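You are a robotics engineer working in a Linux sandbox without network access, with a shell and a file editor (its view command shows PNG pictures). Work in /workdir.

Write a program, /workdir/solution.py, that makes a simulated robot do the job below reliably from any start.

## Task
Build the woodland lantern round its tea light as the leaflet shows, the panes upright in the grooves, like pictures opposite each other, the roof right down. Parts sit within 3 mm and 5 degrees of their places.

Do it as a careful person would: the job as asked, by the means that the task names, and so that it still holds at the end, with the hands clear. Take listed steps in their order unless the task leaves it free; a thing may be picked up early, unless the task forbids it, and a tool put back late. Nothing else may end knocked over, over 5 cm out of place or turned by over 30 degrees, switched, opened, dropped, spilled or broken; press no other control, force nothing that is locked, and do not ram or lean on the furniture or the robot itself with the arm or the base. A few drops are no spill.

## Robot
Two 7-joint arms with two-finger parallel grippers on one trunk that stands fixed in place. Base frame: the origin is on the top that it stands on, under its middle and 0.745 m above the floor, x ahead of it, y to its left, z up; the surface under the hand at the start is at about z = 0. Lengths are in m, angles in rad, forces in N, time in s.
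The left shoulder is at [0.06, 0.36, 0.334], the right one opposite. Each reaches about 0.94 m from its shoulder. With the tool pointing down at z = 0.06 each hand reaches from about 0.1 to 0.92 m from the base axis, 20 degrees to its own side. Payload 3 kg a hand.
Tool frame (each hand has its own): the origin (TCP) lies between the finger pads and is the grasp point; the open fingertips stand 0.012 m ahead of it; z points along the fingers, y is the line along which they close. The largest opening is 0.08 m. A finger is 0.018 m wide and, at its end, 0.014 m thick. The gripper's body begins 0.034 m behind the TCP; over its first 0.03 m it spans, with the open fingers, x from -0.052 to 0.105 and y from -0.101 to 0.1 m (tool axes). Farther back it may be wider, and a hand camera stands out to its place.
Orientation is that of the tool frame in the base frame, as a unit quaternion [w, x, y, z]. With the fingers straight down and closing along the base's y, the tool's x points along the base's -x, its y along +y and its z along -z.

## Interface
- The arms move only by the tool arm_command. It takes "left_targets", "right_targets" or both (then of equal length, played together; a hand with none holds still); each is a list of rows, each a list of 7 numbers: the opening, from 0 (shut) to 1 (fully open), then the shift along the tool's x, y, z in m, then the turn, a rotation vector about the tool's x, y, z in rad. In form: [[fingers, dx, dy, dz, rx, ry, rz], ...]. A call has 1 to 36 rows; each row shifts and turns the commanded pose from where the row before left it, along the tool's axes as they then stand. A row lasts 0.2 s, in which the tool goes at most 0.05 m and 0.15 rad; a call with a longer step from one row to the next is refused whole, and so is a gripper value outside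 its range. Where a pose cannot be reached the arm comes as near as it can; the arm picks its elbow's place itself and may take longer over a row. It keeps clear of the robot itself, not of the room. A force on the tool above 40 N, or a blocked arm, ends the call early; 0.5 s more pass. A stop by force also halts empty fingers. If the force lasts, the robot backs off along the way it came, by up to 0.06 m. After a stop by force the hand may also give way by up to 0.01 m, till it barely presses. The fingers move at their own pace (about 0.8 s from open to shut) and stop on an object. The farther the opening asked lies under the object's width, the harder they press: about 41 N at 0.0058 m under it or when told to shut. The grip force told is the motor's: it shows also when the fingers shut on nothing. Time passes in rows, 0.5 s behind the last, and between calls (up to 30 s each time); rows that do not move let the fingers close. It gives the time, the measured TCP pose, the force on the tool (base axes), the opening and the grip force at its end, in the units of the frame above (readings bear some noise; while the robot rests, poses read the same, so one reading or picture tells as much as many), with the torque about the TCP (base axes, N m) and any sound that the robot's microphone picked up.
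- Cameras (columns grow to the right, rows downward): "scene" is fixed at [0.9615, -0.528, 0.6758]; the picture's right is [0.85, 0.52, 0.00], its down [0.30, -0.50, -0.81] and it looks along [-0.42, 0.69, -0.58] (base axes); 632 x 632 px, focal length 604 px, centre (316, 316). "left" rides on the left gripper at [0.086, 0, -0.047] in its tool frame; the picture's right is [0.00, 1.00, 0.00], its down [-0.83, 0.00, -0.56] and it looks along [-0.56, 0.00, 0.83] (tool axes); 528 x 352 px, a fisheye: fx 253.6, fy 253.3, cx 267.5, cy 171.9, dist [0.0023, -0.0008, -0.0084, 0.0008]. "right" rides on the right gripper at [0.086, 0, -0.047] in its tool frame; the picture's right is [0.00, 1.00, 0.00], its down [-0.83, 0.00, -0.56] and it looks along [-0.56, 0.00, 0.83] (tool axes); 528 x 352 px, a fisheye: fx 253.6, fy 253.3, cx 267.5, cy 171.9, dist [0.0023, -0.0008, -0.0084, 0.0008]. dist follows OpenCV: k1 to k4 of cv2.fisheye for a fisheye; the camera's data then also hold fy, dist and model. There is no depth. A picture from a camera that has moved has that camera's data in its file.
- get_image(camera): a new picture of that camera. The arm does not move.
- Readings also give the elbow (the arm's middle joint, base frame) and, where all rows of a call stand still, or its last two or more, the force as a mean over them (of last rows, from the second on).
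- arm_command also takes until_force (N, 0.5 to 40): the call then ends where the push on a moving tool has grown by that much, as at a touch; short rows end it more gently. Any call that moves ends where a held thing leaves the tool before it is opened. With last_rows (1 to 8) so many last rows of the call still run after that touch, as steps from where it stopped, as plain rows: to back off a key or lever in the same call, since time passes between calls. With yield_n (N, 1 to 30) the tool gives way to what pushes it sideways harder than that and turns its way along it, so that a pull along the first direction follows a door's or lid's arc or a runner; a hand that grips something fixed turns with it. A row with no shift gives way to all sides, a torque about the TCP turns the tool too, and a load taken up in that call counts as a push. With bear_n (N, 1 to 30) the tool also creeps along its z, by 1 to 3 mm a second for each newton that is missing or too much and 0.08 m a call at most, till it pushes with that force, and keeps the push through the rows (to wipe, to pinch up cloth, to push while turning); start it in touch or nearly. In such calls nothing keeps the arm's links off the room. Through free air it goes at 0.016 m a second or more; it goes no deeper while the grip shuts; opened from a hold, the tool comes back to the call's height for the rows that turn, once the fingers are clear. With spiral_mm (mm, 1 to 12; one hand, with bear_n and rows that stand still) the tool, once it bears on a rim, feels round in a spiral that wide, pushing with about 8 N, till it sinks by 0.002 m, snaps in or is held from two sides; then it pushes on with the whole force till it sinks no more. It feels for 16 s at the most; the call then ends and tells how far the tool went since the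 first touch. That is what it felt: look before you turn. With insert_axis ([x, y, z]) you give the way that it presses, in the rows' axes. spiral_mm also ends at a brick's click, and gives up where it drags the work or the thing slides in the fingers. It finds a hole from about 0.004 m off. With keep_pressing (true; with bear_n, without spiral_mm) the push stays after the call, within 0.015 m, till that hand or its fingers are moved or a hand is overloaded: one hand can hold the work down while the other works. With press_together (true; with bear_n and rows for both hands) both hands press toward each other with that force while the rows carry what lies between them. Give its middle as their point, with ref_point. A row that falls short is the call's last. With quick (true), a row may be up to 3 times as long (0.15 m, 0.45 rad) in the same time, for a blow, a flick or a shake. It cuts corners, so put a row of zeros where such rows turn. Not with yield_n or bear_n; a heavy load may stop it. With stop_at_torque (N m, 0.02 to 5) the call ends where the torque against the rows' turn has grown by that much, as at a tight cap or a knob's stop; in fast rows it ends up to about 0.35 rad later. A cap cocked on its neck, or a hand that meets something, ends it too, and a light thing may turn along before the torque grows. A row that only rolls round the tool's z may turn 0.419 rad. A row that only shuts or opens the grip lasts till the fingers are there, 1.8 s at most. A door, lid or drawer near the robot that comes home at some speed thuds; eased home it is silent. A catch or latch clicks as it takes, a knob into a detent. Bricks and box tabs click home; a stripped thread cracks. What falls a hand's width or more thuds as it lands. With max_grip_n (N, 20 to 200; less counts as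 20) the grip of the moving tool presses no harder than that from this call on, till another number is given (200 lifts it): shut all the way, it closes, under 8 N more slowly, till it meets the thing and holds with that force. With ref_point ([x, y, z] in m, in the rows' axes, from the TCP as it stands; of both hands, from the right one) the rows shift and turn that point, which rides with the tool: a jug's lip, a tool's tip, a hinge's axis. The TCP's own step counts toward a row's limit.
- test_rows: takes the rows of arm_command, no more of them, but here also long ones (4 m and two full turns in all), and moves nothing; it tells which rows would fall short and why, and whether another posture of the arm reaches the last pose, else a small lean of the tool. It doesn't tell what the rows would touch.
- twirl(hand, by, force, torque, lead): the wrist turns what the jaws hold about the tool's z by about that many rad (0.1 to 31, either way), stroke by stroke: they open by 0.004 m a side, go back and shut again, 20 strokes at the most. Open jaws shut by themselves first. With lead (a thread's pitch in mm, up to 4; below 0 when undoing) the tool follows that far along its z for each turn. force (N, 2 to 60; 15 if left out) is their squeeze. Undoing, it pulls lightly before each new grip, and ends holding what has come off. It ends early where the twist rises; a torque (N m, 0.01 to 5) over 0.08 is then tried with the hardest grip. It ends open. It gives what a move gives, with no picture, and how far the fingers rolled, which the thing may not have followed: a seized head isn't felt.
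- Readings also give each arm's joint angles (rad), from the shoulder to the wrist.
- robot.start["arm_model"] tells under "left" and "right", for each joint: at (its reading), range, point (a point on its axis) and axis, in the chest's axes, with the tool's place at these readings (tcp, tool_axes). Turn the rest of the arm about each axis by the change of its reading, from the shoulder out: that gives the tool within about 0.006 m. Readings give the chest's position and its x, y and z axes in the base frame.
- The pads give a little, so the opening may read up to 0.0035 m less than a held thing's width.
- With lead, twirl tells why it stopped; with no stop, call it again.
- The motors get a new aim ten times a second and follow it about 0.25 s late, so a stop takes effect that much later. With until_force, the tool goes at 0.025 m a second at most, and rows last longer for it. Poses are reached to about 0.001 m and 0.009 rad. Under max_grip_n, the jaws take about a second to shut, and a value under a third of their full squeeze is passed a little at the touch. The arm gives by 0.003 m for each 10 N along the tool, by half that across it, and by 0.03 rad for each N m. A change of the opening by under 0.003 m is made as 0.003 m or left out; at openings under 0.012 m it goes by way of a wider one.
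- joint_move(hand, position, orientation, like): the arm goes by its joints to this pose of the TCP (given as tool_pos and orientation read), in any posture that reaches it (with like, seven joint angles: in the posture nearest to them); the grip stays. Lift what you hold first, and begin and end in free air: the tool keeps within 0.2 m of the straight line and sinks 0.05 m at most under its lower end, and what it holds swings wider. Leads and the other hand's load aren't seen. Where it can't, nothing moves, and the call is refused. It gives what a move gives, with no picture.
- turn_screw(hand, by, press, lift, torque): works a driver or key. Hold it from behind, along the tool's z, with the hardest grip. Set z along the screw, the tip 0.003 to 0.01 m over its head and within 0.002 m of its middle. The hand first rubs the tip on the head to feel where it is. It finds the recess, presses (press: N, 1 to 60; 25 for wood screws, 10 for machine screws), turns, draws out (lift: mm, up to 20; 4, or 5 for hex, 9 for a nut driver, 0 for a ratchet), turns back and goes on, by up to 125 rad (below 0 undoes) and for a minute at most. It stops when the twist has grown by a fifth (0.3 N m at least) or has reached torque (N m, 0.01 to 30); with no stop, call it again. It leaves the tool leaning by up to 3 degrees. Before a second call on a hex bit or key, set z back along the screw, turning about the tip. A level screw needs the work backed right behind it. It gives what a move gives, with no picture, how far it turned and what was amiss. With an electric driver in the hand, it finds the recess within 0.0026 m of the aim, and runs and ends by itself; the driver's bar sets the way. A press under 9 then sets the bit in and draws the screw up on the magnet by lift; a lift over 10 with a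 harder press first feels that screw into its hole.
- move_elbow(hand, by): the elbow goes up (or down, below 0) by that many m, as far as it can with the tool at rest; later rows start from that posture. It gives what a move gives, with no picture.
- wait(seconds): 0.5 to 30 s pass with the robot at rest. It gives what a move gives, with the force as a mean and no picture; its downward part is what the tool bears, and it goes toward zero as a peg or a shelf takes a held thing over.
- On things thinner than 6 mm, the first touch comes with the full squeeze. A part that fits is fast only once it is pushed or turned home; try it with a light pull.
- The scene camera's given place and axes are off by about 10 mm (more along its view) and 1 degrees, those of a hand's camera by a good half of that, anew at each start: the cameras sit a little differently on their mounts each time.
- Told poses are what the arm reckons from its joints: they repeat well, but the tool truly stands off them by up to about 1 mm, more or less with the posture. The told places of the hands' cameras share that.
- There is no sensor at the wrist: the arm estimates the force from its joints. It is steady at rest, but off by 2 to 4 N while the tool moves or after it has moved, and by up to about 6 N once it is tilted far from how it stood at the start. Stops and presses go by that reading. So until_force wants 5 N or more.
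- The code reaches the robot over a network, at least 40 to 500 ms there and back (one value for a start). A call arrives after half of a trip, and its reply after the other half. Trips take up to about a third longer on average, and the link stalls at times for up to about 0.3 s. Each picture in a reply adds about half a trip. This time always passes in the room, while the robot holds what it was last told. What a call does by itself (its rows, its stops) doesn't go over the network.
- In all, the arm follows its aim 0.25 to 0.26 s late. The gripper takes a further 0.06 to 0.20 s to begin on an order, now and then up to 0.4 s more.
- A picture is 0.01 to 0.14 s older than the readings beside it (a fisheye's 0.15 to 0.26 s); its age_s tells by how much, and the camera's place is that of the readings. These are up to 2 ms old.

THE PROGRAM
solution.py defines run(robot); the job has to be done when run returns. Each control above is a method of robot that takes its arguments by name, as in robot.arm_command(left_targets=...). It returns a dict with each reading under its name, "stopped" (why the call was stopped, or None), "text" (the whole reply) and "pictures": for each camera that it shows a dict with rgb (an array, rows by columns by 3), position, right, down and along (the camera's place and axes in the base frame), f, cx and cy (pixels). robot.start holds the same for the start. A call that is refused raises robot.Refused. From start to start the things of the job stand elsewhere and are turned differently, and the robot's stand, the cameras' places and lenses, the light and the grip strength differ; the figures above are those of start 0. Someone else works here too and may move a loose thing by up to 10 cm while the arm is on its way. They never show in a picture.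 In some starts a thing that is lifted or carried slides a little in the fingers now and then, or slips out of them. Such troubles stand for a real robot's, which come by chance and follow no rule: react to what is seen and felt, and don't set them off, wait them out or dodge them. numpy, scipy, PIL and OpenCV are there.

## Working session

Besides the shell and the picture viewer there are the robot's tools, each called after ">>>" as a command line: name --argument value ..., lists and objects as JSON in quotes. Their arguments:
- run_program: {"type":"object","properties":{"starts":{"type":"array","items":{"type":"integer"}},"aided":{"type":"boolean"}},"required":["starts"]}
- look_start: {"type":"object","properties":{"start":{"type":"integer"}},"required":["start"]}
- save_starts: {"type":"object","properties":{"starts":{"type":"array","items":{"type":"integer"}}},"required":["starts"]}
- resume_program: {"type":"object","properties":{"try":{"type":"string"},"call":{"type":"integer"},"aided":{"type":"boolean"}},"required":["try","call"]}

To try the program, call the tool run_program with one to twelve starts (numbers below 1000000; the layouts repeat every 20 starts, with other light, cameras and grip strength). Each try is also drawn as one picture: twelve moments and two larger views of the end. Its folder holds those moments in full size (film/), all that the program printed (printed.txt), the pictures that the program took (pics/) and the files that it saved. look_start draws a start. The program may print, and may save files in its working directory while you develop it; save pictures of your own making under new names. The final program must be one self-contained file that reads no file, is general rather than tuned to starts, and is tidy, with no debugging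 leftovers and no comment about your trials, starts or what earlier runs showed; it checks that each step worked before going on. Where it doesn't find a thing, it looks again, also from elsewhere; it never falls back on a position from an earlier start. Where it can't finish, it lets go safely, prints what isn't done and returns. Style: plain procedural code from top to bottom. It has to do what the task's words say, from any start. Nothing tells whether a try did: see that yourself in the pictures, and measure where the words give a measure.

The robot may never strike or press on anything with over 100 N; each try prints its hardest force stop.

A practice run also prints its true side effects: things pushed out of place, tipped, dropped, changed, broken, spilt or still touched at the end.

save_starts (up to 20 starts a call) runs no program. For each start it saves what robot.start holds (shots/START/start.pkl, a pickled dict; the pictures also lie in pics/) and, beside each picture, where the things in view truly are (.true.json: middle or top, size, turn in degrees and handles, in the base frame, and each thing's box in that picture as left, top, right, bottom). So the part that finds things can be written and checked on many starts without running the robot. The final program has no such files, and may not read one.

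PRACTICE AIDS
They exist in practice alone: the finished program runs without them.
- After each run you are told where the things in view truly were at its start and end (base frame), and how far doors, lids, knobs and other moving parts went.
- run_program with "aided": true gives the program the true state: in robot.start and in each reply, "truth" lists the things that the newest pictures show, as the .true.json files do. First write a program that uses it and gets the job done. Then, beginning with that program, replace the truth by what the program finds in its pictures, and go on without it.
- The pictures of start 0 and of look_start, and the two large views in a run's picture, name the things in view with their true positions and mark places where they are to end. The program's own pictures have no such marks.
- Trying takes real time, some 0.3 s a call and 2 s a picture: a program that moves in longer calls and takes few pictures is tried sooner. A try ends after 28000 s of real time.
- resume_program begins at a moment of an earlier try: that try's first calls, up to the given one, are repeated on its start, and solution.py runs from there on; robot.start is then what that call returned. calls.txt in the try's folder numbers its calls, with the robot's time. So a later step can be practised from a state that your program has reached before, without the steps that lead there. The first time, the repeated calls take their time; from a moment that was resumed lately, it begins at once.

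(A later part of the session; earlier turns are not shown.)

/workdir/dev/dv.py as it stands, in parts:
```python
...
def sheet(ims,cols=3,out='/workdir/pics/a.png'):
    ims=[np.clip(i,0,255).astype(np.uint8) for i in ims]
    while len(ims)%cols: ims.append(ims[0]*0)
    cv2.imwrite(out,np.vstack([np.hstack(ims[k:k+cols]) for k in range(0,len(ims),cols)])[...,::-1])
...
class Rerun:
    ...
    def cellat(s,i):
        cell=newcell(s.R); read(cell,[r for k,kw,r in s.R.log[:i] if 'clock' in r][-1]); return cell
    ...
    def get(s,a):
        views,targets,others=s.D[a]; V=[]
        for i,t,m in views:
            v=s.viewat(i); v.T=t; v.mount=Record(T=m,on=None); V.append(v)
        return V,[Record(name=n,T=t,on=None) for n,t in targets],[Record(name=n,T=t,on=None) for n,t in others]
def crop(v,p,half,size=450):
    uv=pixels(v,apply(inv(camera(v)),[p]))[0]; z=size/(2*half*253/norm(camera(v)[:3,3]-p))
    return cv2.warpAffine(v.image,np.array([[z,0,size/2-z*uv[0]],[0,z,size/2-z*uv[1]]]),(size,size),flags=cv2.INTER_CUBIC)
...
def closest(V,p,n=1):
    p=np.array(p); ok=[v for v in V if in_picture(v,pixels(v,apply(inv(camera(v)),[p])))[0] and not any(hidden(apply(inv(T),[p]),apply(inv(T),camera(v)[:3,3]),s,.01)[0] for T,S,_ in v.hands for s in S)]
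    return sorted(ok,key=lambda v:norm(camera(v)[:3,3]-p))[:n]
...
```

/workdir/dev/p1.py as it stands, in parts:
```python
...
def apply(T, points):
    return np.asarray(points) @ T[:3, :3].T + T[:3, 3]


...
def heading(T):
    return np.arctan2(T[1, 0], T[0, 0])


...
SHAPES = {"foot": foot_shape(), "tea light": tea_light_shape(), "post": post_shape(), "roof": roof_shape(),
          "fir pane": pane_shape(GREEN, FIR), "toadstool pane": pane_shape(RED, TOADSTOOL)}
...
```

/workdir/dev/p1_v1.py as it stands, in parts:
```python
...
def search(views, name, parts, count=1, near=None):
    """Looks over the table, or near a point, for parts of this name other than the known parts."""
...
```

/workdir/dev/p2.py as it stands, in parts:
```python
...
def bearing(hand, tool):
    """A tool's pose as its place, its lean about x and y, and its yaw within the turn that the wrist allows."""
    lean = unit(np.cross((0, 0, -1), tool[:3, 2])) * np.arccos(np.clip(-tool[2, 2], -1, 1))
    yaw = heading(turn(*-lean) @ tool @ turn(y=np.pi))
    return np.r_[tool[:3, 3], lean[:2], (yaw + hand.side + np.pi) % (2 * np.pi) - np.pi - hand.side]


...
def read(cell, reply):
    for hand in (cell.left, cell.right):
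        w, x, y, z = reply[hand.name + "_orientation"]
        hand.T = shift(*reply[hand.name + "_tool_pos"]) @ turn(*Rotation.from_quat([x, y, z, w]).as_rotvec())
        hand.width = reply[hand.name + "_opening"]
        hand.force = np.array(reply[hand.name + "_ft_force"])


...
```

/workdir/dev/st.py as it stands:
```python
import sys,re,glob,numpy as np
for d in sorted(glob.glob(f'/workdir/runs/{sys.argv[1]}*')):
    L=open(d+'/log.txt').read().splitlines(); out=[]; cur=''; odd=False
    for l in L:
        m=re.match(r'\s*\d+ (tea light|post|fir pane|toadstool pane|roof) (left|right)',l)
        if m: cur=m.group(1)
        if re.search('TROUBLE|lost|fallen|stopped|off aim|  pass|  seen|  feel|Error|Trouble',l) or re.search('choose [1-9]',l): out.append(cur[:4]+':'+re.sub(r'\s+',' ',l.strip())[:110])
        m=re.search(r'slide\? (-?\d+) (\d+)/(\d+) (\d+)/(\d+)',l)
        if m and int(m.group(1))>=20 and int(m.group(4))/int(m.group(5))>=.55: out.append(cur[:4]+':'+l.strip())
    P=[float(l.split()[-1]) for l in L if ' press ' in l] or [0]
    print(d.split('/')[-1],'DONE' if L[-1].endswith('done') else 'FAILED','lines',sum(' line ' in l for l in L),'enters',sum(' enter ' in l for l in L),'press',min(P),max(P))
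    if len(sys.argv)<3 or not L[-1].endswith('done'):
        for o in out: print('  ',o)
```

```bash
cd /workdir; python3 dev/st.py 017_start6[01]; grep -h -E "drag|stock|NOTE" runs/017_start6[01]/log.txt | cut -c1-150; echo; grep -v -E "kept|stock| line | look " runs/017_start63/log.txt | sed -n '/^2[4-9][0-9]/,$p' | cut -c1-150 | head -120
```

```text
017_start60 DONE lines 18 enters 10 press -0.1 0.3
   post:98 stopped injected drop
   post:98 TROUBLE injected drop
   post:120 fallen post 0.93 [450.8 91.5 65.8] tilt 0
   post:156 stopped stopped in row 9 (left hand): the held thing left the tool; the commanded pose is now the measured
   post:156 TROUBLE stopped in row 9 (left hand): the held thing left the tool; the commanded pose is now the measured
   post:178 fallen post 0.62 [496.6 165.8 16.5] tilt 90
   post:178 choose 2 2.2 [-0.19 -0.23 -0.6 ]
   post:183 feel True [-0.7 0.1 1.2 -0. -2.5 -2.2] [0.3 0.7 2.4]
   post:185 pass 0.026909134797623 [-0.9 0.1 -1.5] [0.94 0.08 -0.06]
   post:190 seen [np.float64(0.46), np.float64(0.95)] 0.025258786262097318
   toad:310 stopped injected drop
   toad:310 TROUBLE injected drop
   toad:332 fallen toadstool pane 0.96 [535.2 -88.6 18.6] tilt 97
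   toad:332 choose 10 -0.6 [0.01 0.15 -0.72]
   toad:337 feel False [0.2 -0.3 4.2 -2. 7.2 5.8] [1.2 0.5 0.4]
   toad:339 pass 0.005171191911564149 [0.8 -0. 1.6] [-0.79 -0. 0. ]
   toad:344 seen [np.float64(0.69), np.float64(0.97)] 0.00554857223666045
017_start61 DONE lines 23 enters 10 press -1.3 -0.0
   post:138 stopped injected drop
   post:138 TROUBLE injected drop
   post:160 fallen post 0.78 [497.3 86.2 79.7] tilt 0
   fir :253 stopped injected drop
   fir :253 TROUBLE injected drop
   fir :275 fallen fir pane 0.93 [566.3 -158.1 11.2] tilt 90
   fir :275 choose 11 -25.2 [0. 0. -1.4]
   fir :279 TROUBLE there is no room to grip it
   fir :301 fallen fir pane 0.91 [593.2 -184.5 10.5] tilt 90
   fir :301 choose 11 4.6 [-0. -0. -1.4]
   fir :306 feel False [0.1 0.3 2.6 5.3 4.1 -0.9] [-1.5 -0.1 7.1]
   fir :308 pass 0.006255905138066724 [0.8 -0. 1.6] [-0.79 -0. 0. ]
   fir :313 seen [np.float64(0.7), np.float64(0.89)] 0.007756175356647577
   roof:405 off aim left [-4.1 -0.6 -2.6 4. -0. -6.9] [0.8 -0.3 -1.6]
   roof:427 off aim left [3.3 1.2 1.6 9. 4.3 -9.1] [-0.9 -1.3 -3.2]
 34 stock foot 0.89 [490.  50.] roof 0.91 [555. 374.] tea  0.89 [668. 159.] fir  0.72 [ 510. -221.] fir  0.67 [ 414. -115.] toad 0.86 [ 414. -221.] to
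 98 NOTE injected drop 13 17
120 stock foot 0.89 [491.  51.] roof 0.91 [555. 374.] fir  0.72 [ 510. -221.] fir  0.67 [ 414. -115.] toad 0.86 [ 414. -220.] toad 0.75 [ 510. -115.] 
178 stock foot 0.89 [491.  50.] roof 0.91 [555. 373.] fir  0.72 [ 510. -221.] fir  0.67 [ 414. -115.] toad 0.86 [ 414. -220.] toad 0.75 [ 510. -115.] 
310 NOTE injected drop 7 18
332 stock foot 0.89 [490.  51.] roof 0.91 [555. 374.] toad 0.86 [ 414. -220.] toad 0.96 [505. -61.]
 34 stock foot 0.92 [490.  51.] roof 0.85 [567. 383.] tea  0.88 [610. 153.] fir  0.71 [ 415. -115.] fir  0.64 [ 510. -221.] toad 0.93 [ 414. -221.] to
138 NOTE injected drop 12 19
160 stock foot 0.92 [490.  50.] roof 0.85 [567. 382.] fir  0.71 [ 415. -115.] fir  0.64 [ 510. -221.] toad 0.93 [ 414. -220.] toad 0.75 [ 510. -115.] 
253 NOTE injected drop 6 14
275 stock foot 0.92 [489.  50.] roof 0.85 [568. 382.] toad 0.93 [ 414. -220.] toad 0.75 [ 510. -115.] fir  0.93 [ 560. -118.]
275   drag 23 80
279   dragged [63.6 -63.6 0. ] None [-1.6 4.9 6.1] [-0.1 0.5 0.3 -2.6 -1.1 0.5]
301 stock foot 0.92 [489.  50.] roof 0.85 [568. 383.] toad 0.93 [ 414. -220.] toad 0.75 [ 510. -115.] fir  0.91 [ 587. -144.]

241   gauge [0.99 0.99 0.81 0.89] seat [0.7 0.3 79.3 -4.2 -9.8 -4.1] hand [1.2 -0.3 1.1 -0. -11. -11.3]
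241   enter 0.625735539332165 6.380488269013367
242   lower 81.3 True [-0.1 -0.3 -0.6] [398.7 49.7 94.3]
247   lower 29.0 True [2.1 0.1 -1. ] [399.2 49.5 122.7]
247   press True -0.5
251   gauge [0.99 0.95 0.68 0.67] seat [-0.1 0.4 0. -6.8 -0.6 -2.9]
251 fir pane right
251   choose 0 17.5 [-0. -0. 1.6]
256   grip 0.0031 [-0.3 -0.1 0.1 0.3 -2.3 -3.4] [1.4 -1.9 1.9]
258 NOTE injected drop 9 14
258   stopped injected drop
258 TROUBLE injected drop
280   fallen fir pane 0.92 [512.1 -115.4 10.4] tilt 89
280 fir pane right
280   choose 11 -29.1 [-0. 0. -1.5]
280   drag 22 34
283   lower 25.0 True [-0.1 -1.9 1. ] [521.8 -111.4 23.9]
284   dragged [45.9 -110.9 0. ] None [-0.1 1.4 6.2] [0.3 -1.4 0.4 4. 0. 2. ]
284 TROUBLE there is no room to grip it
306   fallen fir pane 0.92 [558.3 -220.1 9.9] tilt 90
306 fir pane right
306   choose 11 6.5 [-0. -0. -1.5]
311   feel True [0. 0.7 1.9 -5.4 -2.1 3. ] [2.9 -2. 0.5]
312   grip 0.0708 [0.1 0.4 1.9 -4. -0.7 3. ] [2. -2.6 0.8]
313   pass 0.00711745062847053 [0.8 -0. 1.6] [-0.79 -0. 0. ]
318   slide? 12 142/219 149/221 [-0.2 2.2 2.3 29.3 18.1 -12.3]
318   seen [np.float64(0.64), np.float64(0.66)] 0.007835129612491228
323   grip 0.0031 [1. 0.3 0.2 5.1 3.9 0. ] [1.7 -2.3 -1.8]
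329   gauge [0.94 1. 0.78 0.91] seat [0.3 0.5 115.7 -2.4 -16.6 -3.7] hand [0.5 0.1 0.8 0.3 -8.4 2. ]
332   gauge [0.84 1. 0.55 0.95] seat [0.5 -0.8 90.2 -5.4 -7.9 -7.2] hand [0.1 0.2 0.2 1.8 -9.6 2.4]
335   gauge [0.82 1. 0.83 0.98] seat [1. 0.4 90.5 -1.1 -2.6 -6.3] hand [0.4 0.1 0.6 -1. -11.3 4.7]
336   lower 11.5 False [0.3 -1.3 0.5] [478.7 49.6 173.3]
338   gauge [0.72 1. 0.84 0.97] seat [1.1 0.4 78.7 -0.9 -9.1 -5.2] hand [0.8 0.2 0.7 -0.7 -17.7 4.5]
338   enter 0.4858917231542921 6.924524282096952
339   lower 80.7 False [-0.7 1. 4.7] [478.6 48.8 95.2]
344   lower 29.0 True [-1.2 -0.9 0.3] [479.8 49.6 123. ]
344   press True -0.2
348   gauge [0.88 1. 0.6 0.89] seat [0. 0.2 0.1 -4. -1.3 3.5]
348 toadstool pane right
348   choose 0 36.9 [-0. 0. 1.6]
354   grip 0.0031 [-0.4 -0.4 0.8 -1.1 2.6 -5.4] [0.9 -1.4 -0.7]
358   gauge [1. 0.98 0.73 0.81] seat [1. 1.2 112.8 -1.6 -1.5 12. ] hand [0.3 0.2 0.7 0.3 0.2 1.4]
361   gauge [0.9 0.93 0.65 0.75] seat [-2.3 -0.3 89.7 -2. 7.3 -0.3] hand [0.1 -0.1 0.9 -1.8 9.1 -2.8]
364   gauge [0.69 0.93 0.61 0.77] seat [-0.4 -0.7 90.4 -3.9 -5.3 -4.1] hand [-0.4 -0.3 0.8 -3.6 2.7 -6.5]
367   gauge [0.87 0.97 0.72 0.73] seat [0. 0.1 90.1 5.3 0.2 -16.8] hand [-0.1 -0.6 0.8 -0.6 4. -19.9]
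370   slide? -4 105/150 103/150 [0.6 0.7 0.1 -1. -6.8 20.1]
370   gauge [1. 0.95 0.55 0.71] seat [-1.4 -0.6 89.6 1. 0.9 0.7] hand [-0. -0.6 0.5 1.1 6.7 -22.9]
371   lower 10.6 False [3.7 -2.2 0.7] [437.3 10.1 174.3]
373   slide? -1 93/153 84/136 [0.9 0.5 0.1 -3. -6.4 21.1]
373   gauge [0.82 0.95 0.5 0.75] seat [-1.3 -0.6 79.2 1.1 -8.5 2.6] hand [-0.2 -0.6 0.5 1.2 -2.6 -23.2]
373   enter 0.5494671879219528 6.532869575824481
374   lower 81.2 True [1.5 -2.3 -0.9] [438.5 10. 107.9]
375   lower 14.8 True [-1.1 -2.2 0. ] [438.2 11. 103.9]
376   lower 10.8 True [1.2 -1.9 2.1] [437.9 10.5 101.8]
377   lower 8.7 True [1.4 0.9 -0.2] [438.1 10.9 101.5]
382   lower 29.0 True [1.3 -1.2 -0.6] [438.2 10.6 129.3]
383   lower 12.7 True [0.1 0. 1.1] [439. 10.5 128.2]
384   lower 11.6 True [1.7 -0.8 0.9] [439.3 10.3 127.3]
384   press True 3.7
385 TROUBLE it is not right down
407   fallen tea light 0.31 [250.7 -160.4 95.4] tilt 89
407   fallen fir pane 0.29 [395.9 53.9 69.3] tilt 4
407   fallen toadstool pane 0.71 [439.4 11.4 74.8] tilt 4
407   fallen post 0.8 [396.1 9.9 66.7] tilt 5
407   fallen post 0.77 [482.7 9.8 66.4] tilt 4
407   fallen post 0.72 [396.9 89.8 66.1] tilt 3
407 TROUBLE it was not found
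429   fallen tea light 0.34 [298.8 -80.6 143.3] tilt 68
429   fallen fir pane 0.62 [393. 49.6 69.6] tilt 179
429 TROUBLE it was not found
451   fallen tea light 0.37 [291.7 -103.3 21.2] tilt 7
451 TROUBLE it was not found
473   fallen tea light 0.43 [224.8 106.2 139. ] tilt 25
473 tea light left
473   choose 0 -40.1 [0.06 -0.43 -0.1 ]
473   drag 0 12
473 TROUBLE there is no room to grip it
495   fallen tea light 0.34 [305.9 -65. 122.9] tilt 66
495 TROUBLE it was not found
517   fallen tea light 0.39 [245.7 -210. 82.5] tilt 116
517 TROUBLE it was not found
539   fallen tea light 0.34 [252.2 -160.2 96.1] tilt 96
539 TROUBLE it was not found
561   fallen tea light 0.38 [224. 126.1 132.1] tilt 55
561 TROUBLE it was not found
583   fallen tea light 0.41 [272.1 -44.6 146.1] tilt 59
583 tea light right
583   drag 0 152
583 TROUBLE there is no room to grip it
605   fallen tea light 0.41 [301.4 -77.9 145.9] tilt 70
605 tea light right
605   drag 0 425
605 TROUBLE there is no room to grip it
627   fallen tea light 0.38 [291.4 -138.7 27. ] tilt 22
627 TROUBLE it was not found
649   fallen tea light 0.29 [242.3 -156.3 97.5] tilt 73
649 TROUBLE it was not found
Stopped: it was not found. Not built in: tea light, post, post, post, fir pane, toadstool pane, toadstool pane, roof.
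```

View /workdir/runs/017_start63/film.png

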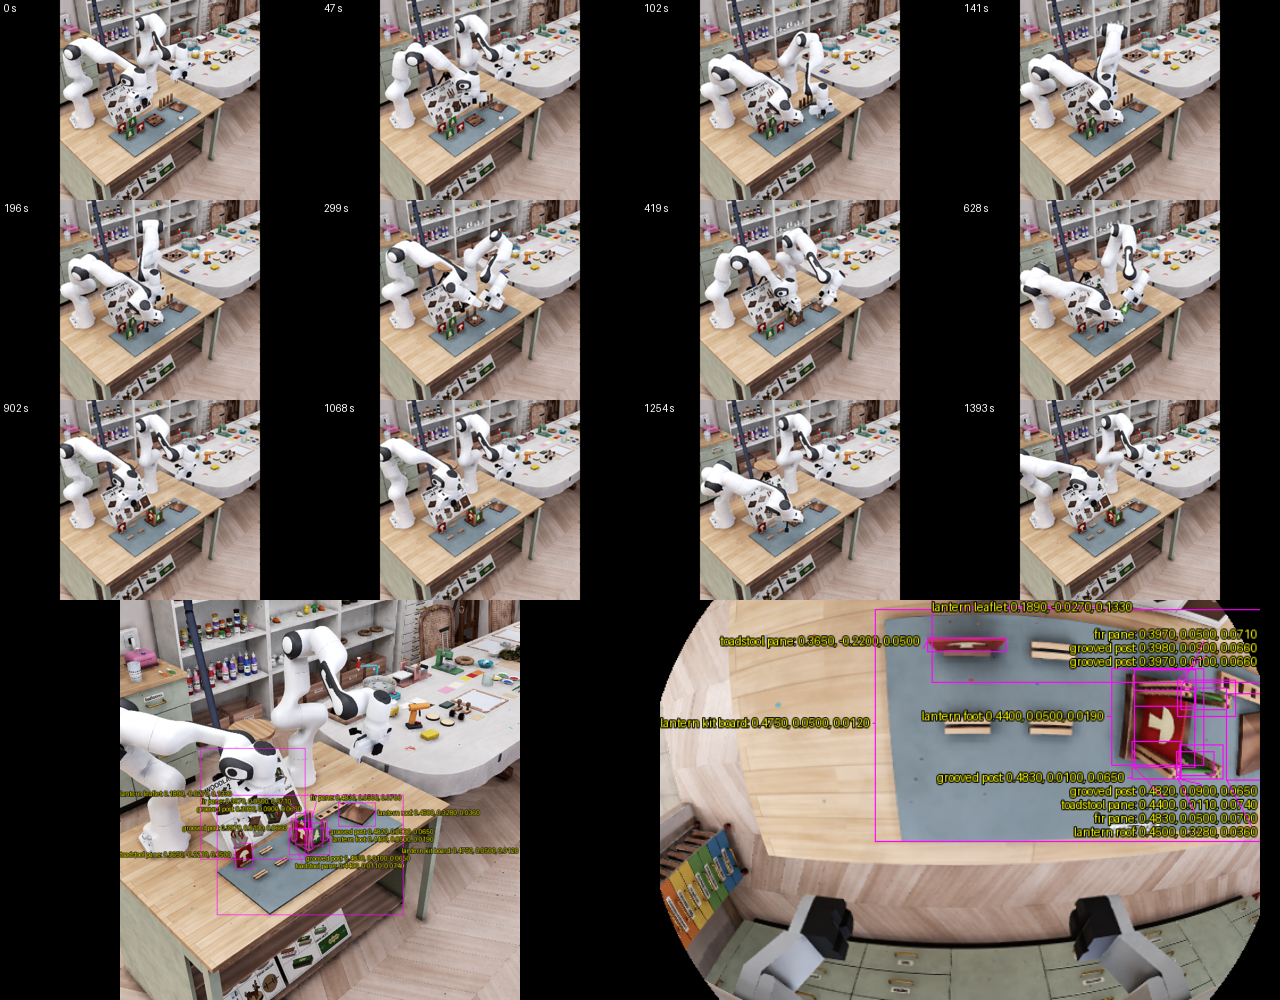

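```bash
cd /workdir && cat dev/ov.py; cat > dev/t8.py <<'EOF'
exec(open('/workdir/dev/dv.py').read())
X=Rerun('017_start63'); ims=[]
for a in (358,364,370,373):
    V,T,O=X.get(a)
    for v in V:
        c=apply(T[0].T,(0,-.04,.105)); ims.append(crop(v,c,.07,400))
    for t in V[0].truth:
        if t['name'] in('grooved post','toadstool pane','lantern foot') and abs(t['centre'][1]-.01)<.045: print(a,t['name'],np.round(np.array(t['centre'])*1e3,1),t.get('turn'),t.get('tilt'))
    print(' est',[(t.name[:4],(apply(t.T,SHAPES[t.name].middle)*1e3).round(1),round(np.degrees(heading(t.T)),1)) for t in T if t.T[1,3]<.06])
sheet(ims,4)
for i in range(358,386):
    k,kw,r=X.R.log[i]
    if k=='arm_command': print(i,[k for k in kw if k!='right_targets'],kw.get('until_force'),r['right_tool_pos'],r['right_ft_force'],r['stopped'])
print(V[0].truth[0])
EOF
python3 dev/t8.py
```

```text
exec(open('/workdir/dev/dv.py').read())
run=sys.argv[1]; D=pickle.load(open(f'/workdir/runs/{run}/drawn.pkl','rb')); R=Replay(run); ims=[]
def viewat(i):
    cell=newcell(R)
    read(cell,[r for k,kw,r in R.log[:i] if 'clock' in r][-1]); R.i=i-1
    return look(cell,getattr(cell,R.log[i][1]['camera']))
for a in sys.argv[3:]:
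    views,targets,others=D[int(a)]
    T=[Record(name=n,T=t,on=None) for n,t in targets]; O=[Record(name=n,T=t,on=None) for n,t in others]
    for i,t,m in views:
        v=viewat(i); v.T=t; v.mount=Record(T=m,on=None); W=1800//int(sys.argv[2])
        im=overlay(v,T,T+O,Z=4,size=(W,W)); cv2.putText(im,a,(3,18),0,.7,(255,255,0),2); ims.append(im)
sheet(ims,int(sys.argv[2]))
358 grooved post [399.  10.  65.] None 0
358 grooved post [479.  10.  65.] None 0
358 toadstool pane [439.  11. 183.] None 0
358 lantern foot [439.  50.  19.] None 0
 est [('foot', array([439. ,  49.9,  19.2]), np.float64(-0.1)), ('toad', array([439.8,  11.2, 183. ]), np.float64(0.5)), ('post', array([398.9,  10. ,  65.2]), np.float64(-0.2)), ('post', array([477.7,   9.8,  65.2]), np.float64(-0.2))]
364 grooved post [399.  10.  65.] None 0
364 grooved post [479.  10.  65.] None 0
364 toadstool pane [438.  10. 161.] None 1
364 lantern foot [439.  50.  19.] None 0
 est [('foot', array([438.5,  50.2,  19.6]), np.float64(-0.1)), ('toad', array([437.8,   9.6, 161.1]), np.float64(-0.4)), ('post', array([398.6,  10.2,  65.6]), np.float64(-0.2)), ('post', array([477.3,  10.1,  65.6]), np.float64(-0.2))]
370 grooved post [399.  10.  65.] None 0
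370 grooved post [479.  10.  65.] None 0
370 toadstool pane [438.  10. 160.] None 1
370 lantern foot [439.  50.  19.] None 0
 est [('foot', array([439.4,  50.3,  19.8]), np.float64(-0.1)), ('toad', array([437.9,   9.6, 160.4]), np.float64(-0.1)), ('post', array([399.2,  10.3,  65.8]), np.float64(-0.3)), ('post', array([479. ,  10.2,  65.8]), np.float64(-0.1))]
373 grooved post [399.  10.  65.] None 1
373 grooved post [480.  10.  65.] None 1
373 toadstool pane [437.  10. 150.] None 1
373 lantern foot [439.  50.  19.] None 0
 est [('foot', array([439. ,  50.1,  19.6]), np.float64(-0.2)), ('toad', array([437.2,   9.5, 149.8]), np.float64(-0.1)), ('post', array([398.4,  10.2,  65.6]), np.float64(-0.1)), ('post', array([478.8,   9.9,  65.6]), np.float64(-0.3))]
358 ['until_force'] 8 [0.4367, 0.0099, 0.1846] [0.9, -0.6, 1.1] None
361 ['until_force'] 8 [0.4379, 0.0098, 0.1853] [0.5, -0.6, 0.4] None
364 ['until_force'] 8 [0.4386, 0.0101, 0.1847] [1.6, -1.8, 0.1] None
367 ['until_force'] 8 [0.4375, 0.0102, 0.1849] [0.7, -1.4, -0.7] None
370 ['until_force'] 8 [0.4373, 0.0101, 0.1743] [3.7, -2.2, 0.7] None
373 ['until_force'] 7.3 [0.4385, 0.01, 0.1079] [1.5, -2.3, -0.9] stopped in row 19 (right hand): the force on the tool changed by as much as was asked; the commanded pose now lies on the row's line, as far along as the tool got
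374 ['until_force'] 12 [0.4382, 0.011, 0.1039] [-1.1, -2.2, 0.0] stopped in row 4 (right hand): the force on the tool changed by as much as was asked; the commanded pose now lies on the row's line, as far along as the tool got
375 ['until_force'] 16 [0.4379, 0.0105, 0.1018] [1.2, -1.9, 2.1] stopped in row 3 (right hand): the force on the tool changed by as much as was asked; the commanded pose now lies on the row's line, as far along as the tool got
376 ['until_force'] 17.9 [0.4381, 0.0109, 0.1015] [1.4, 0.9, -0.2] stopped in row 3 (right hand): the force on the tool changed by as much as was asked; the commanded pose now lies on the row's line, as far along as the tool got
377 [] None [0.4381, 0.0108, 0.1015] [1.4, 0.5, -0.5] None
378 [] None [0.4378, 0.01, 0.1415] [1.3, 0.0, -0.9] None
379 [] None [0.4376, 0.0102, 0.1413] [1.1, -0.1, -0.9] None
380 [] None [0.4385, 0.0093, 0.1456] [1.8, -0.5, 0.1] None
381 ['until_force'] 6.9 [0.4382, 0.0106, 0.1293] [1.3, -1.2, -0.6] stopped in row 7 (right hand): the force on the tool changed by as much as was asked; the commanded pose now lies on the row's line, as far along as the tool got
382 ['until_force'] 14 [0.439, 0.0105, 0.1282] [0.1, 0.0, 1.1] stopped in row 4 (right hand): the force on the tool changed by as much as was asked; the commanded pose now lies on the row's line, as far along as the tool got
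383 ['until_force'] 18.9 [0.4393, 0.0103, 0.1273] [1.7, -0.8, 0.9] stopped in row 3 (right hand): the force on the tool changed by as much as was asked; the commanded pose now lies on the row's line, as far along as the tool got
384 [] None [0.4386, 0.0097, 0.1633] [0.8, -0.9, -0.3] None
385 ['left_targets'] None [0.4386, 0.0098, 0.163] [0.7, -0.9, -0.3] None
{'name': 'electric tea light', 'centre': [0.44, 0.05, 0.041], 'size': [0.037, 0.037, 0.037], 'yaw': 99.0, 'tilt': 0, 'foot_top_z': [0.022, 0.059]}
```

View /workdir/pics/a.png

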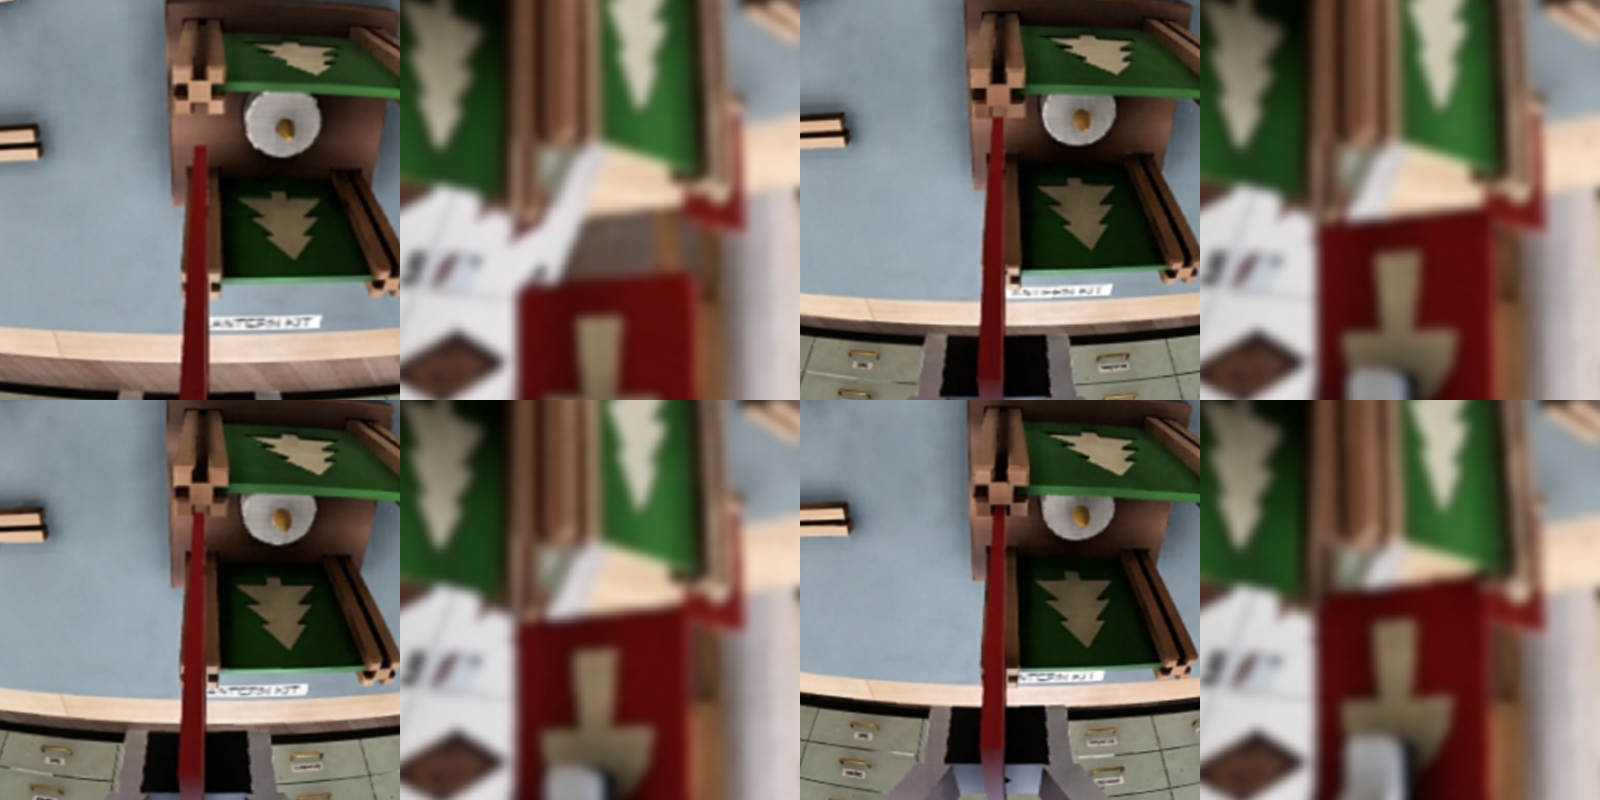

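```bash
cd /workdir && cat > dev/t8.py <<'EOF'
exec(open('/workdir/dev/dv.py').read())
X=Rerun('017_start63'); ims=[]
for a in (358,361,364,367,370,373):
    V,T,O=X.get(a); cell=X.cellat(a)
    for t in V[0].truth:
        if t['name'] in('toadstool pane',) and abs(t['centre'][1]-.01)<.045: print(a,t, 'tool',bearing(cell.right,cell.right.T)[3:]*57.3,'est yaw',np.degrees(heading(T[1].T)))
    if a>=370:
      for v in V:
        for x in (.399,.479): ims.append(crop(v,np.array([x,.01,.112]),.022,400))
V,T,O=X.get(407)
for v in closest(V,(.44,.01,.06),4): ims.append(crop(v,np.array([.44,.01,.06]),.08,400))
sheet(ims,4)
EOF
python3 dev/t8.py
```

```text
358 {'name': 'toadstool pane', 'centre': [0.439, 0.011, 0.183], 'size': [0.072, 0.003, 0.082], 'yaw': 1.0, 'tilt': 0, 'foot_top_z': [0.142, 0.224]} tool [-0.114 -0.115  0.458] est yaw 0.5395897705195926
361 {'name': 'toadstool pane', 'centre': [0.437, 0.01, 0.16], 'size': [0.072, 0.003, 0.082], 'yaw': 0.0, 'tilt': 0, 'foot_top_z': [0.119, 0.201]} tool [ 0.    -0.115  0.115] est yaw -0.04601754127677866
364 {'name': 'toadstool pane', 'centre': [0.438, 0.01, 0.161], 'size': [0.072, 0.003, 0.082], 'yaw': 0.0, 'tilt': 1, 'foot_top_z': [0.119, 0.202]} tool [ 0.    -0.458  0.   ] est yaw -0.3711663769754586
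367 {'name': 'toadstool pane', 'centre': [0.439, 0.011, 0.16], 'size': [0.072, 0.003, 0.082], 'yaw': 0.0, 'tilt': 1, 'foot_top_z': [0.119, 0.201]} tool [ 0.344 -0.229  0.115] est yaw -1.0273752714777051
370 {'name': 'toadstool pane', 'centre': [0.438, 0.01, 0.16], 'size': [0.072, 0.003, 0.082], 'yaw': 1.0, 'tilt': 1, 'foot_top_z': [0.119, 0.201]} tool [ 0.004 -0.344  1.261] est yaw -0.05301902393989713
373 {'name': 'toadstool pane', 'centre': [0.437, 0.01, 0.15], 'size': [0.072, 0.003, 0.082], 'yaw': 1.0, 'tilt': 1, 'foot_top_z': [0.108, 0.191]} tool [ 0.004 -0.344  1.261] est yaw -0.06841226576341075
```

View /workdir/pics/a.png

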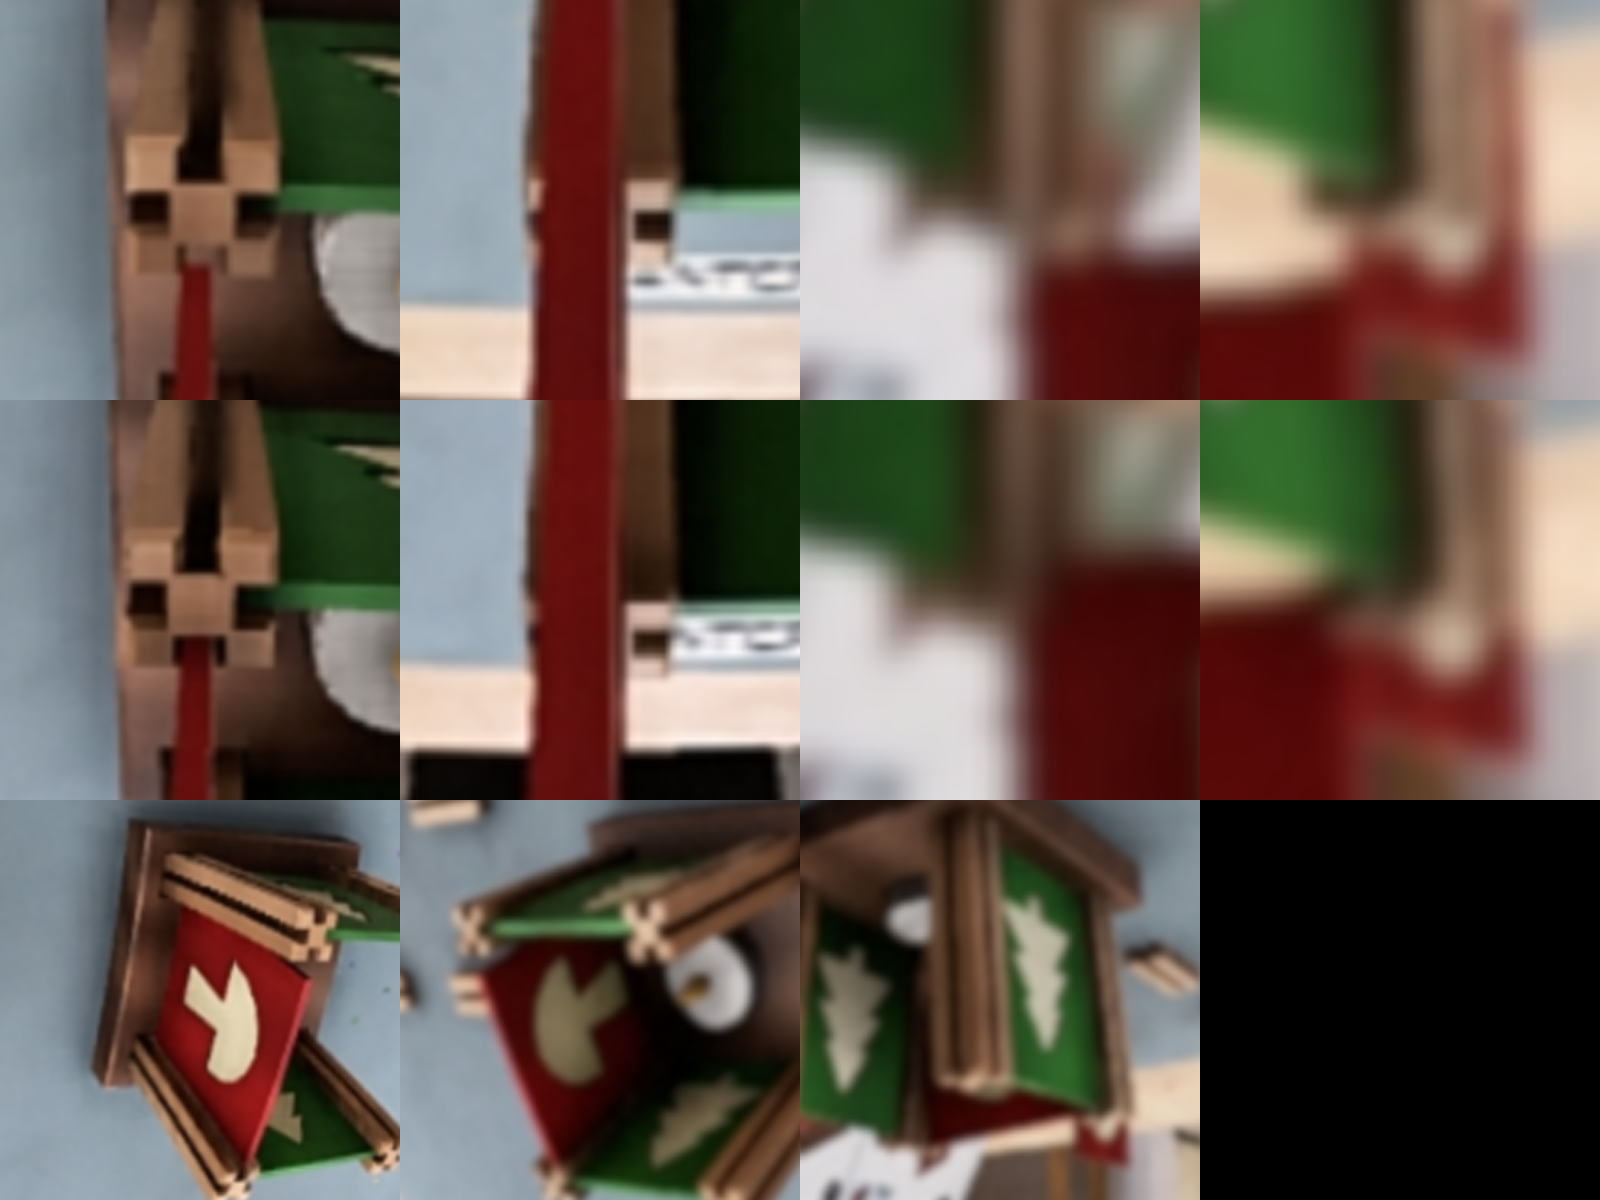

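```bash
cd /workdir && cat > dev/t8.py <<'EOF'
import glob,re,numpy as np,collections
np.set_printoptions(precision=1,suppress=True,linewidth=200)
H=collections.defaultdict(list); LOW=collections.defaultdict(list); E=collections.defaultdict(list)
for d in sorted(glob.glob('runs/01[0-7]*')):
    try: L=open(d+'/log.txt').read().splitlines()
    except: continue
    cur=None; last=None; low=None
    for l in L:
        m=re.match(r'\s*\d+ (tea light|post|fir pane|toadstool pane|roof) (left|right)',l)
        if m: cur=m.group(1).split()[-1]
        m=re.search(r'hand \[(.*?)\]',l)
        if m and 'gauge' in l: last=np.array(m.group(1).split(),float)
        if ' enter ' in l: H[cur].append(last); low=[]; LOW[cur].append(low); E[cur].append([float(x) for x in l.split()[2:4]])
        if ' lower ' in l and low is not None: low.append(float(l.split()[2]))
        if ' press ' in l: low=None
for k in H:
    h=np.array(H[k]); print(k,len(h),'mean',h.mean(0),'std',h.std(0),'max',abs(h).max(0), 'enter',np.percentile(np.array(E[k])[:,0],[50,90,99]).round(2))
    print('   stops',[l[1:-1] for l in LOW[k] if len(l)>2])
EOF
python3 dev/t8.py
```

```text
light 29 mean [  0.3   0.1   0.6  -3.8 -43.9   0.2] std [ 1.4  0.3  0.5  3.2 24.8  0.4] max [  5.2   0.7   1.5  10.6 103.5   1.5] enter [0.7 1.4 1.8]
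   stops []
post 114 mean [-0.4 -0.1  1.1 -2.3 -0.5 -2. ] std [ 1.4  0.2  0.6  1.9 19.1  3.1] max [  6.8   0.5   3.1   7.7 111.9  11.7] enter [0.4 0.8 1.2]
   stops [[7.6]]
pane 61 mean [ 0.2  0.4  0.1 -0.9 -2.5 -2.8] std [1.  0.3 2.8 1.7 6.7 4.8] max [ 3.   0.9 21.2  6.3 17.7 23.2] enter [0.4 0.6 0.8]
   stops [[11.1], [14.8, 10.8, 8.7, 29.0, 12.7]]
roof 14 mean [ 0.7  0.3  0.2 -4.9 -1.8 -3.6] std [0.7 0.3 0.7 6.7 3.1 4.7] max [ 1.8  0.9  1.2 15.4  8.8 15.5] enter [0.6 1.  1.3]
   stops []
```

```bash
cd /workdir && cat > dev/t8.py <<'EOF'
exec(open('/workdir/dev/dv.py').read())
import collections,re
cnt=collections.defaultdict(collections.Counter); est=collections.defaultdict(list); er=collections.defaultdict(list)
for d in sorted(glob.glob('runs/01[367]*')):
    X=Rerun(d.split('/')[-1])
    for a,(views,T,O) in X.D.items():
        if len(T)<6 or T[0][0]!='foot': continue
        F=T[0][1]; h=(inv(F)@T[1][1])[2,3]; name=T[1][0].split()[-1]
        ph=name+(' above' if h>.106 else ' seated' if h<.022 or (name=='roof' and h<.1) else ' in')
        tr=[t for t in X.R.log[views[0][0]][2]['truth'] if t['name']=='grooved post']
        for n,P in T[2:]:
            c=apply(P,(0,0,.05)); t=[t for t in tr if norm(c-t['centre'])<.005]
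            if t:
                cnt[ph][t[0]['tilt']]+=1; est[ph].append((inv(F)@P)[:2,2]*1e3); er[ph].append((c-t[0]['centre'])[:2]*1e3-(F[:2,3]-[t for t in X.R.log[views[0][0]][2]['truth'] if 'foot' in t['name']][0]['centre'][:2])*1e3)
for k in cnt: print(k,dict(cnt[k]),'lean',np.std(est[k],0),abs(np.array(est[k])).max(0),'err',np.std(er[k],0),abs(np.array(er[k])).max(0))
EOF
python3 dev/t8.py
```

```text
pane above {0: 637, 180: 3} lean [4.319 2.811] [19.77  10.452] err [0.48  0.395] [1.609 1.195]
pane in {0: 223, 1: 20, 180: 1} lean [4.809 3.723] [19.261 19.072] err [0.504 0.419] [1.575 1.244]
pane seated {0: 239, 180: 1} lean [2.916 2.565] [15.27   8.448] err [0.438 0.402] [1.305 1.194]
roof above {0: 136} lean [4.401 3.54 ] [14.527  7.281] err [0.454 0.406] [1.03  1.193]
roof seated {0: 103, 1: 5} lean [5.384 3.345] [19.747  9.861] err [0.475 0.462] [1.223 1.299]
roof in {0: 4} lean [5.026 2.468] [12.86   5.841] err [0.458 0.12 ] [1.055 0.399]
```

```bash
cd /workdir && grep -h "^407   kept" runs/017_start63/log.txt; python3 - <<'EOF'
import glob,collections,numpy as np
K=collections.defaultdict(list)
for d in sorted(glob.glob('runs/01[467]*')):
    for l in open(d+'/log.txt'):
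        if 'kept?' in l and not (d.endswith('017_start63') and int(l.split()[0])>400):
            w=l.split(); K[w[2]].append((float(w[-1]),int(w[-2]),d[5:]))
for k in K: print(k,len(K[k]),[(a,b,c[2]+'_'+c[-2:]) for a,b,c in sorted(K[k])[:9]])
EOF
```

```text
407   kept? foot 242 0.98
407   kept? roof 450 0.9
407   kept? tea light 106 0.16
407   kept? fir pane 70 0.07
407   kept? toadstool pane 325 0.82
407   kept? post 296 0.46
407   kept? post 267 0.23
407   kept? post 311 0.17
407   kept? post 358 0.21
407   kept? fir pane 216 0.26
foot 47 [(0.87, 369, '6_61'), (0.88, 375, '6_60'), (0.88, 376, '6_61'), (0.88, 412, '7_63'), (0.88, 528, '6_60'), (0.89, 291, '7_60'), (0.89, 366, '6_61'), (0.89, 376, '6_61'), (0.89, 377, '6_61')]
roof 47 [(0.82, 452, '6_63'), (0.83, 454, '6_63'), (0.84, 387, '6_61'), (0.85, 387, '6_61'), (0.85, 388, '6_61'), (0.85, 415, '6_60'), (0.85, 453, '6_63'), (0.86, 340, '6_60'), (0.86, 413, '6_60')]
tea 47 [(0.68, 207, '6_61'), (0.73, 245, '6_61'), (0.73, 311, '6_61'), (0.75, 207, '6_61'), (0.76, 255, '6_61'), (0.77, 311, '6_61'), (0.78, 241, '7_61'), (0.79, 207, '6_61'), (0.79, 208, '6_61')]
fir 89 [(0.5, 376, '6_62'), (0.59, 338, '6_61'), (0.6, 339, '6_61'), (0.61, 69, '6_63'), (0.61, 337, '6_61'), (0.62, 290, '6_62'), (0.65, 69, '6_63'), (0.66, 374, '6_61'), (0.66, 374, '6_61')]
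toadstool 92 [(0.55, 217, '6_62'), (0.63, 385, '6_62'), (0.69, 322, '6_63'), (0.7, 368, '6_63'), (0.71, 325, '6_63'), (0.71, 388, '6_61'), (0.72, 368, '6_63'), (0.73, 260, '6_63'), (0.73, 340, '6_63')]
post 169 [(0.26, 165, '6_60'), (0.27, 317, '6_60'), (0.31, 298, '6_61'), (0.33, 478, '6_61'), (0.46, 307, '6_61'), (0.46, 372, '6_60'), (0.47, 359, '6_60'), (0.47, 362, '6_60'), (0.48, 398, '6_60')]
```

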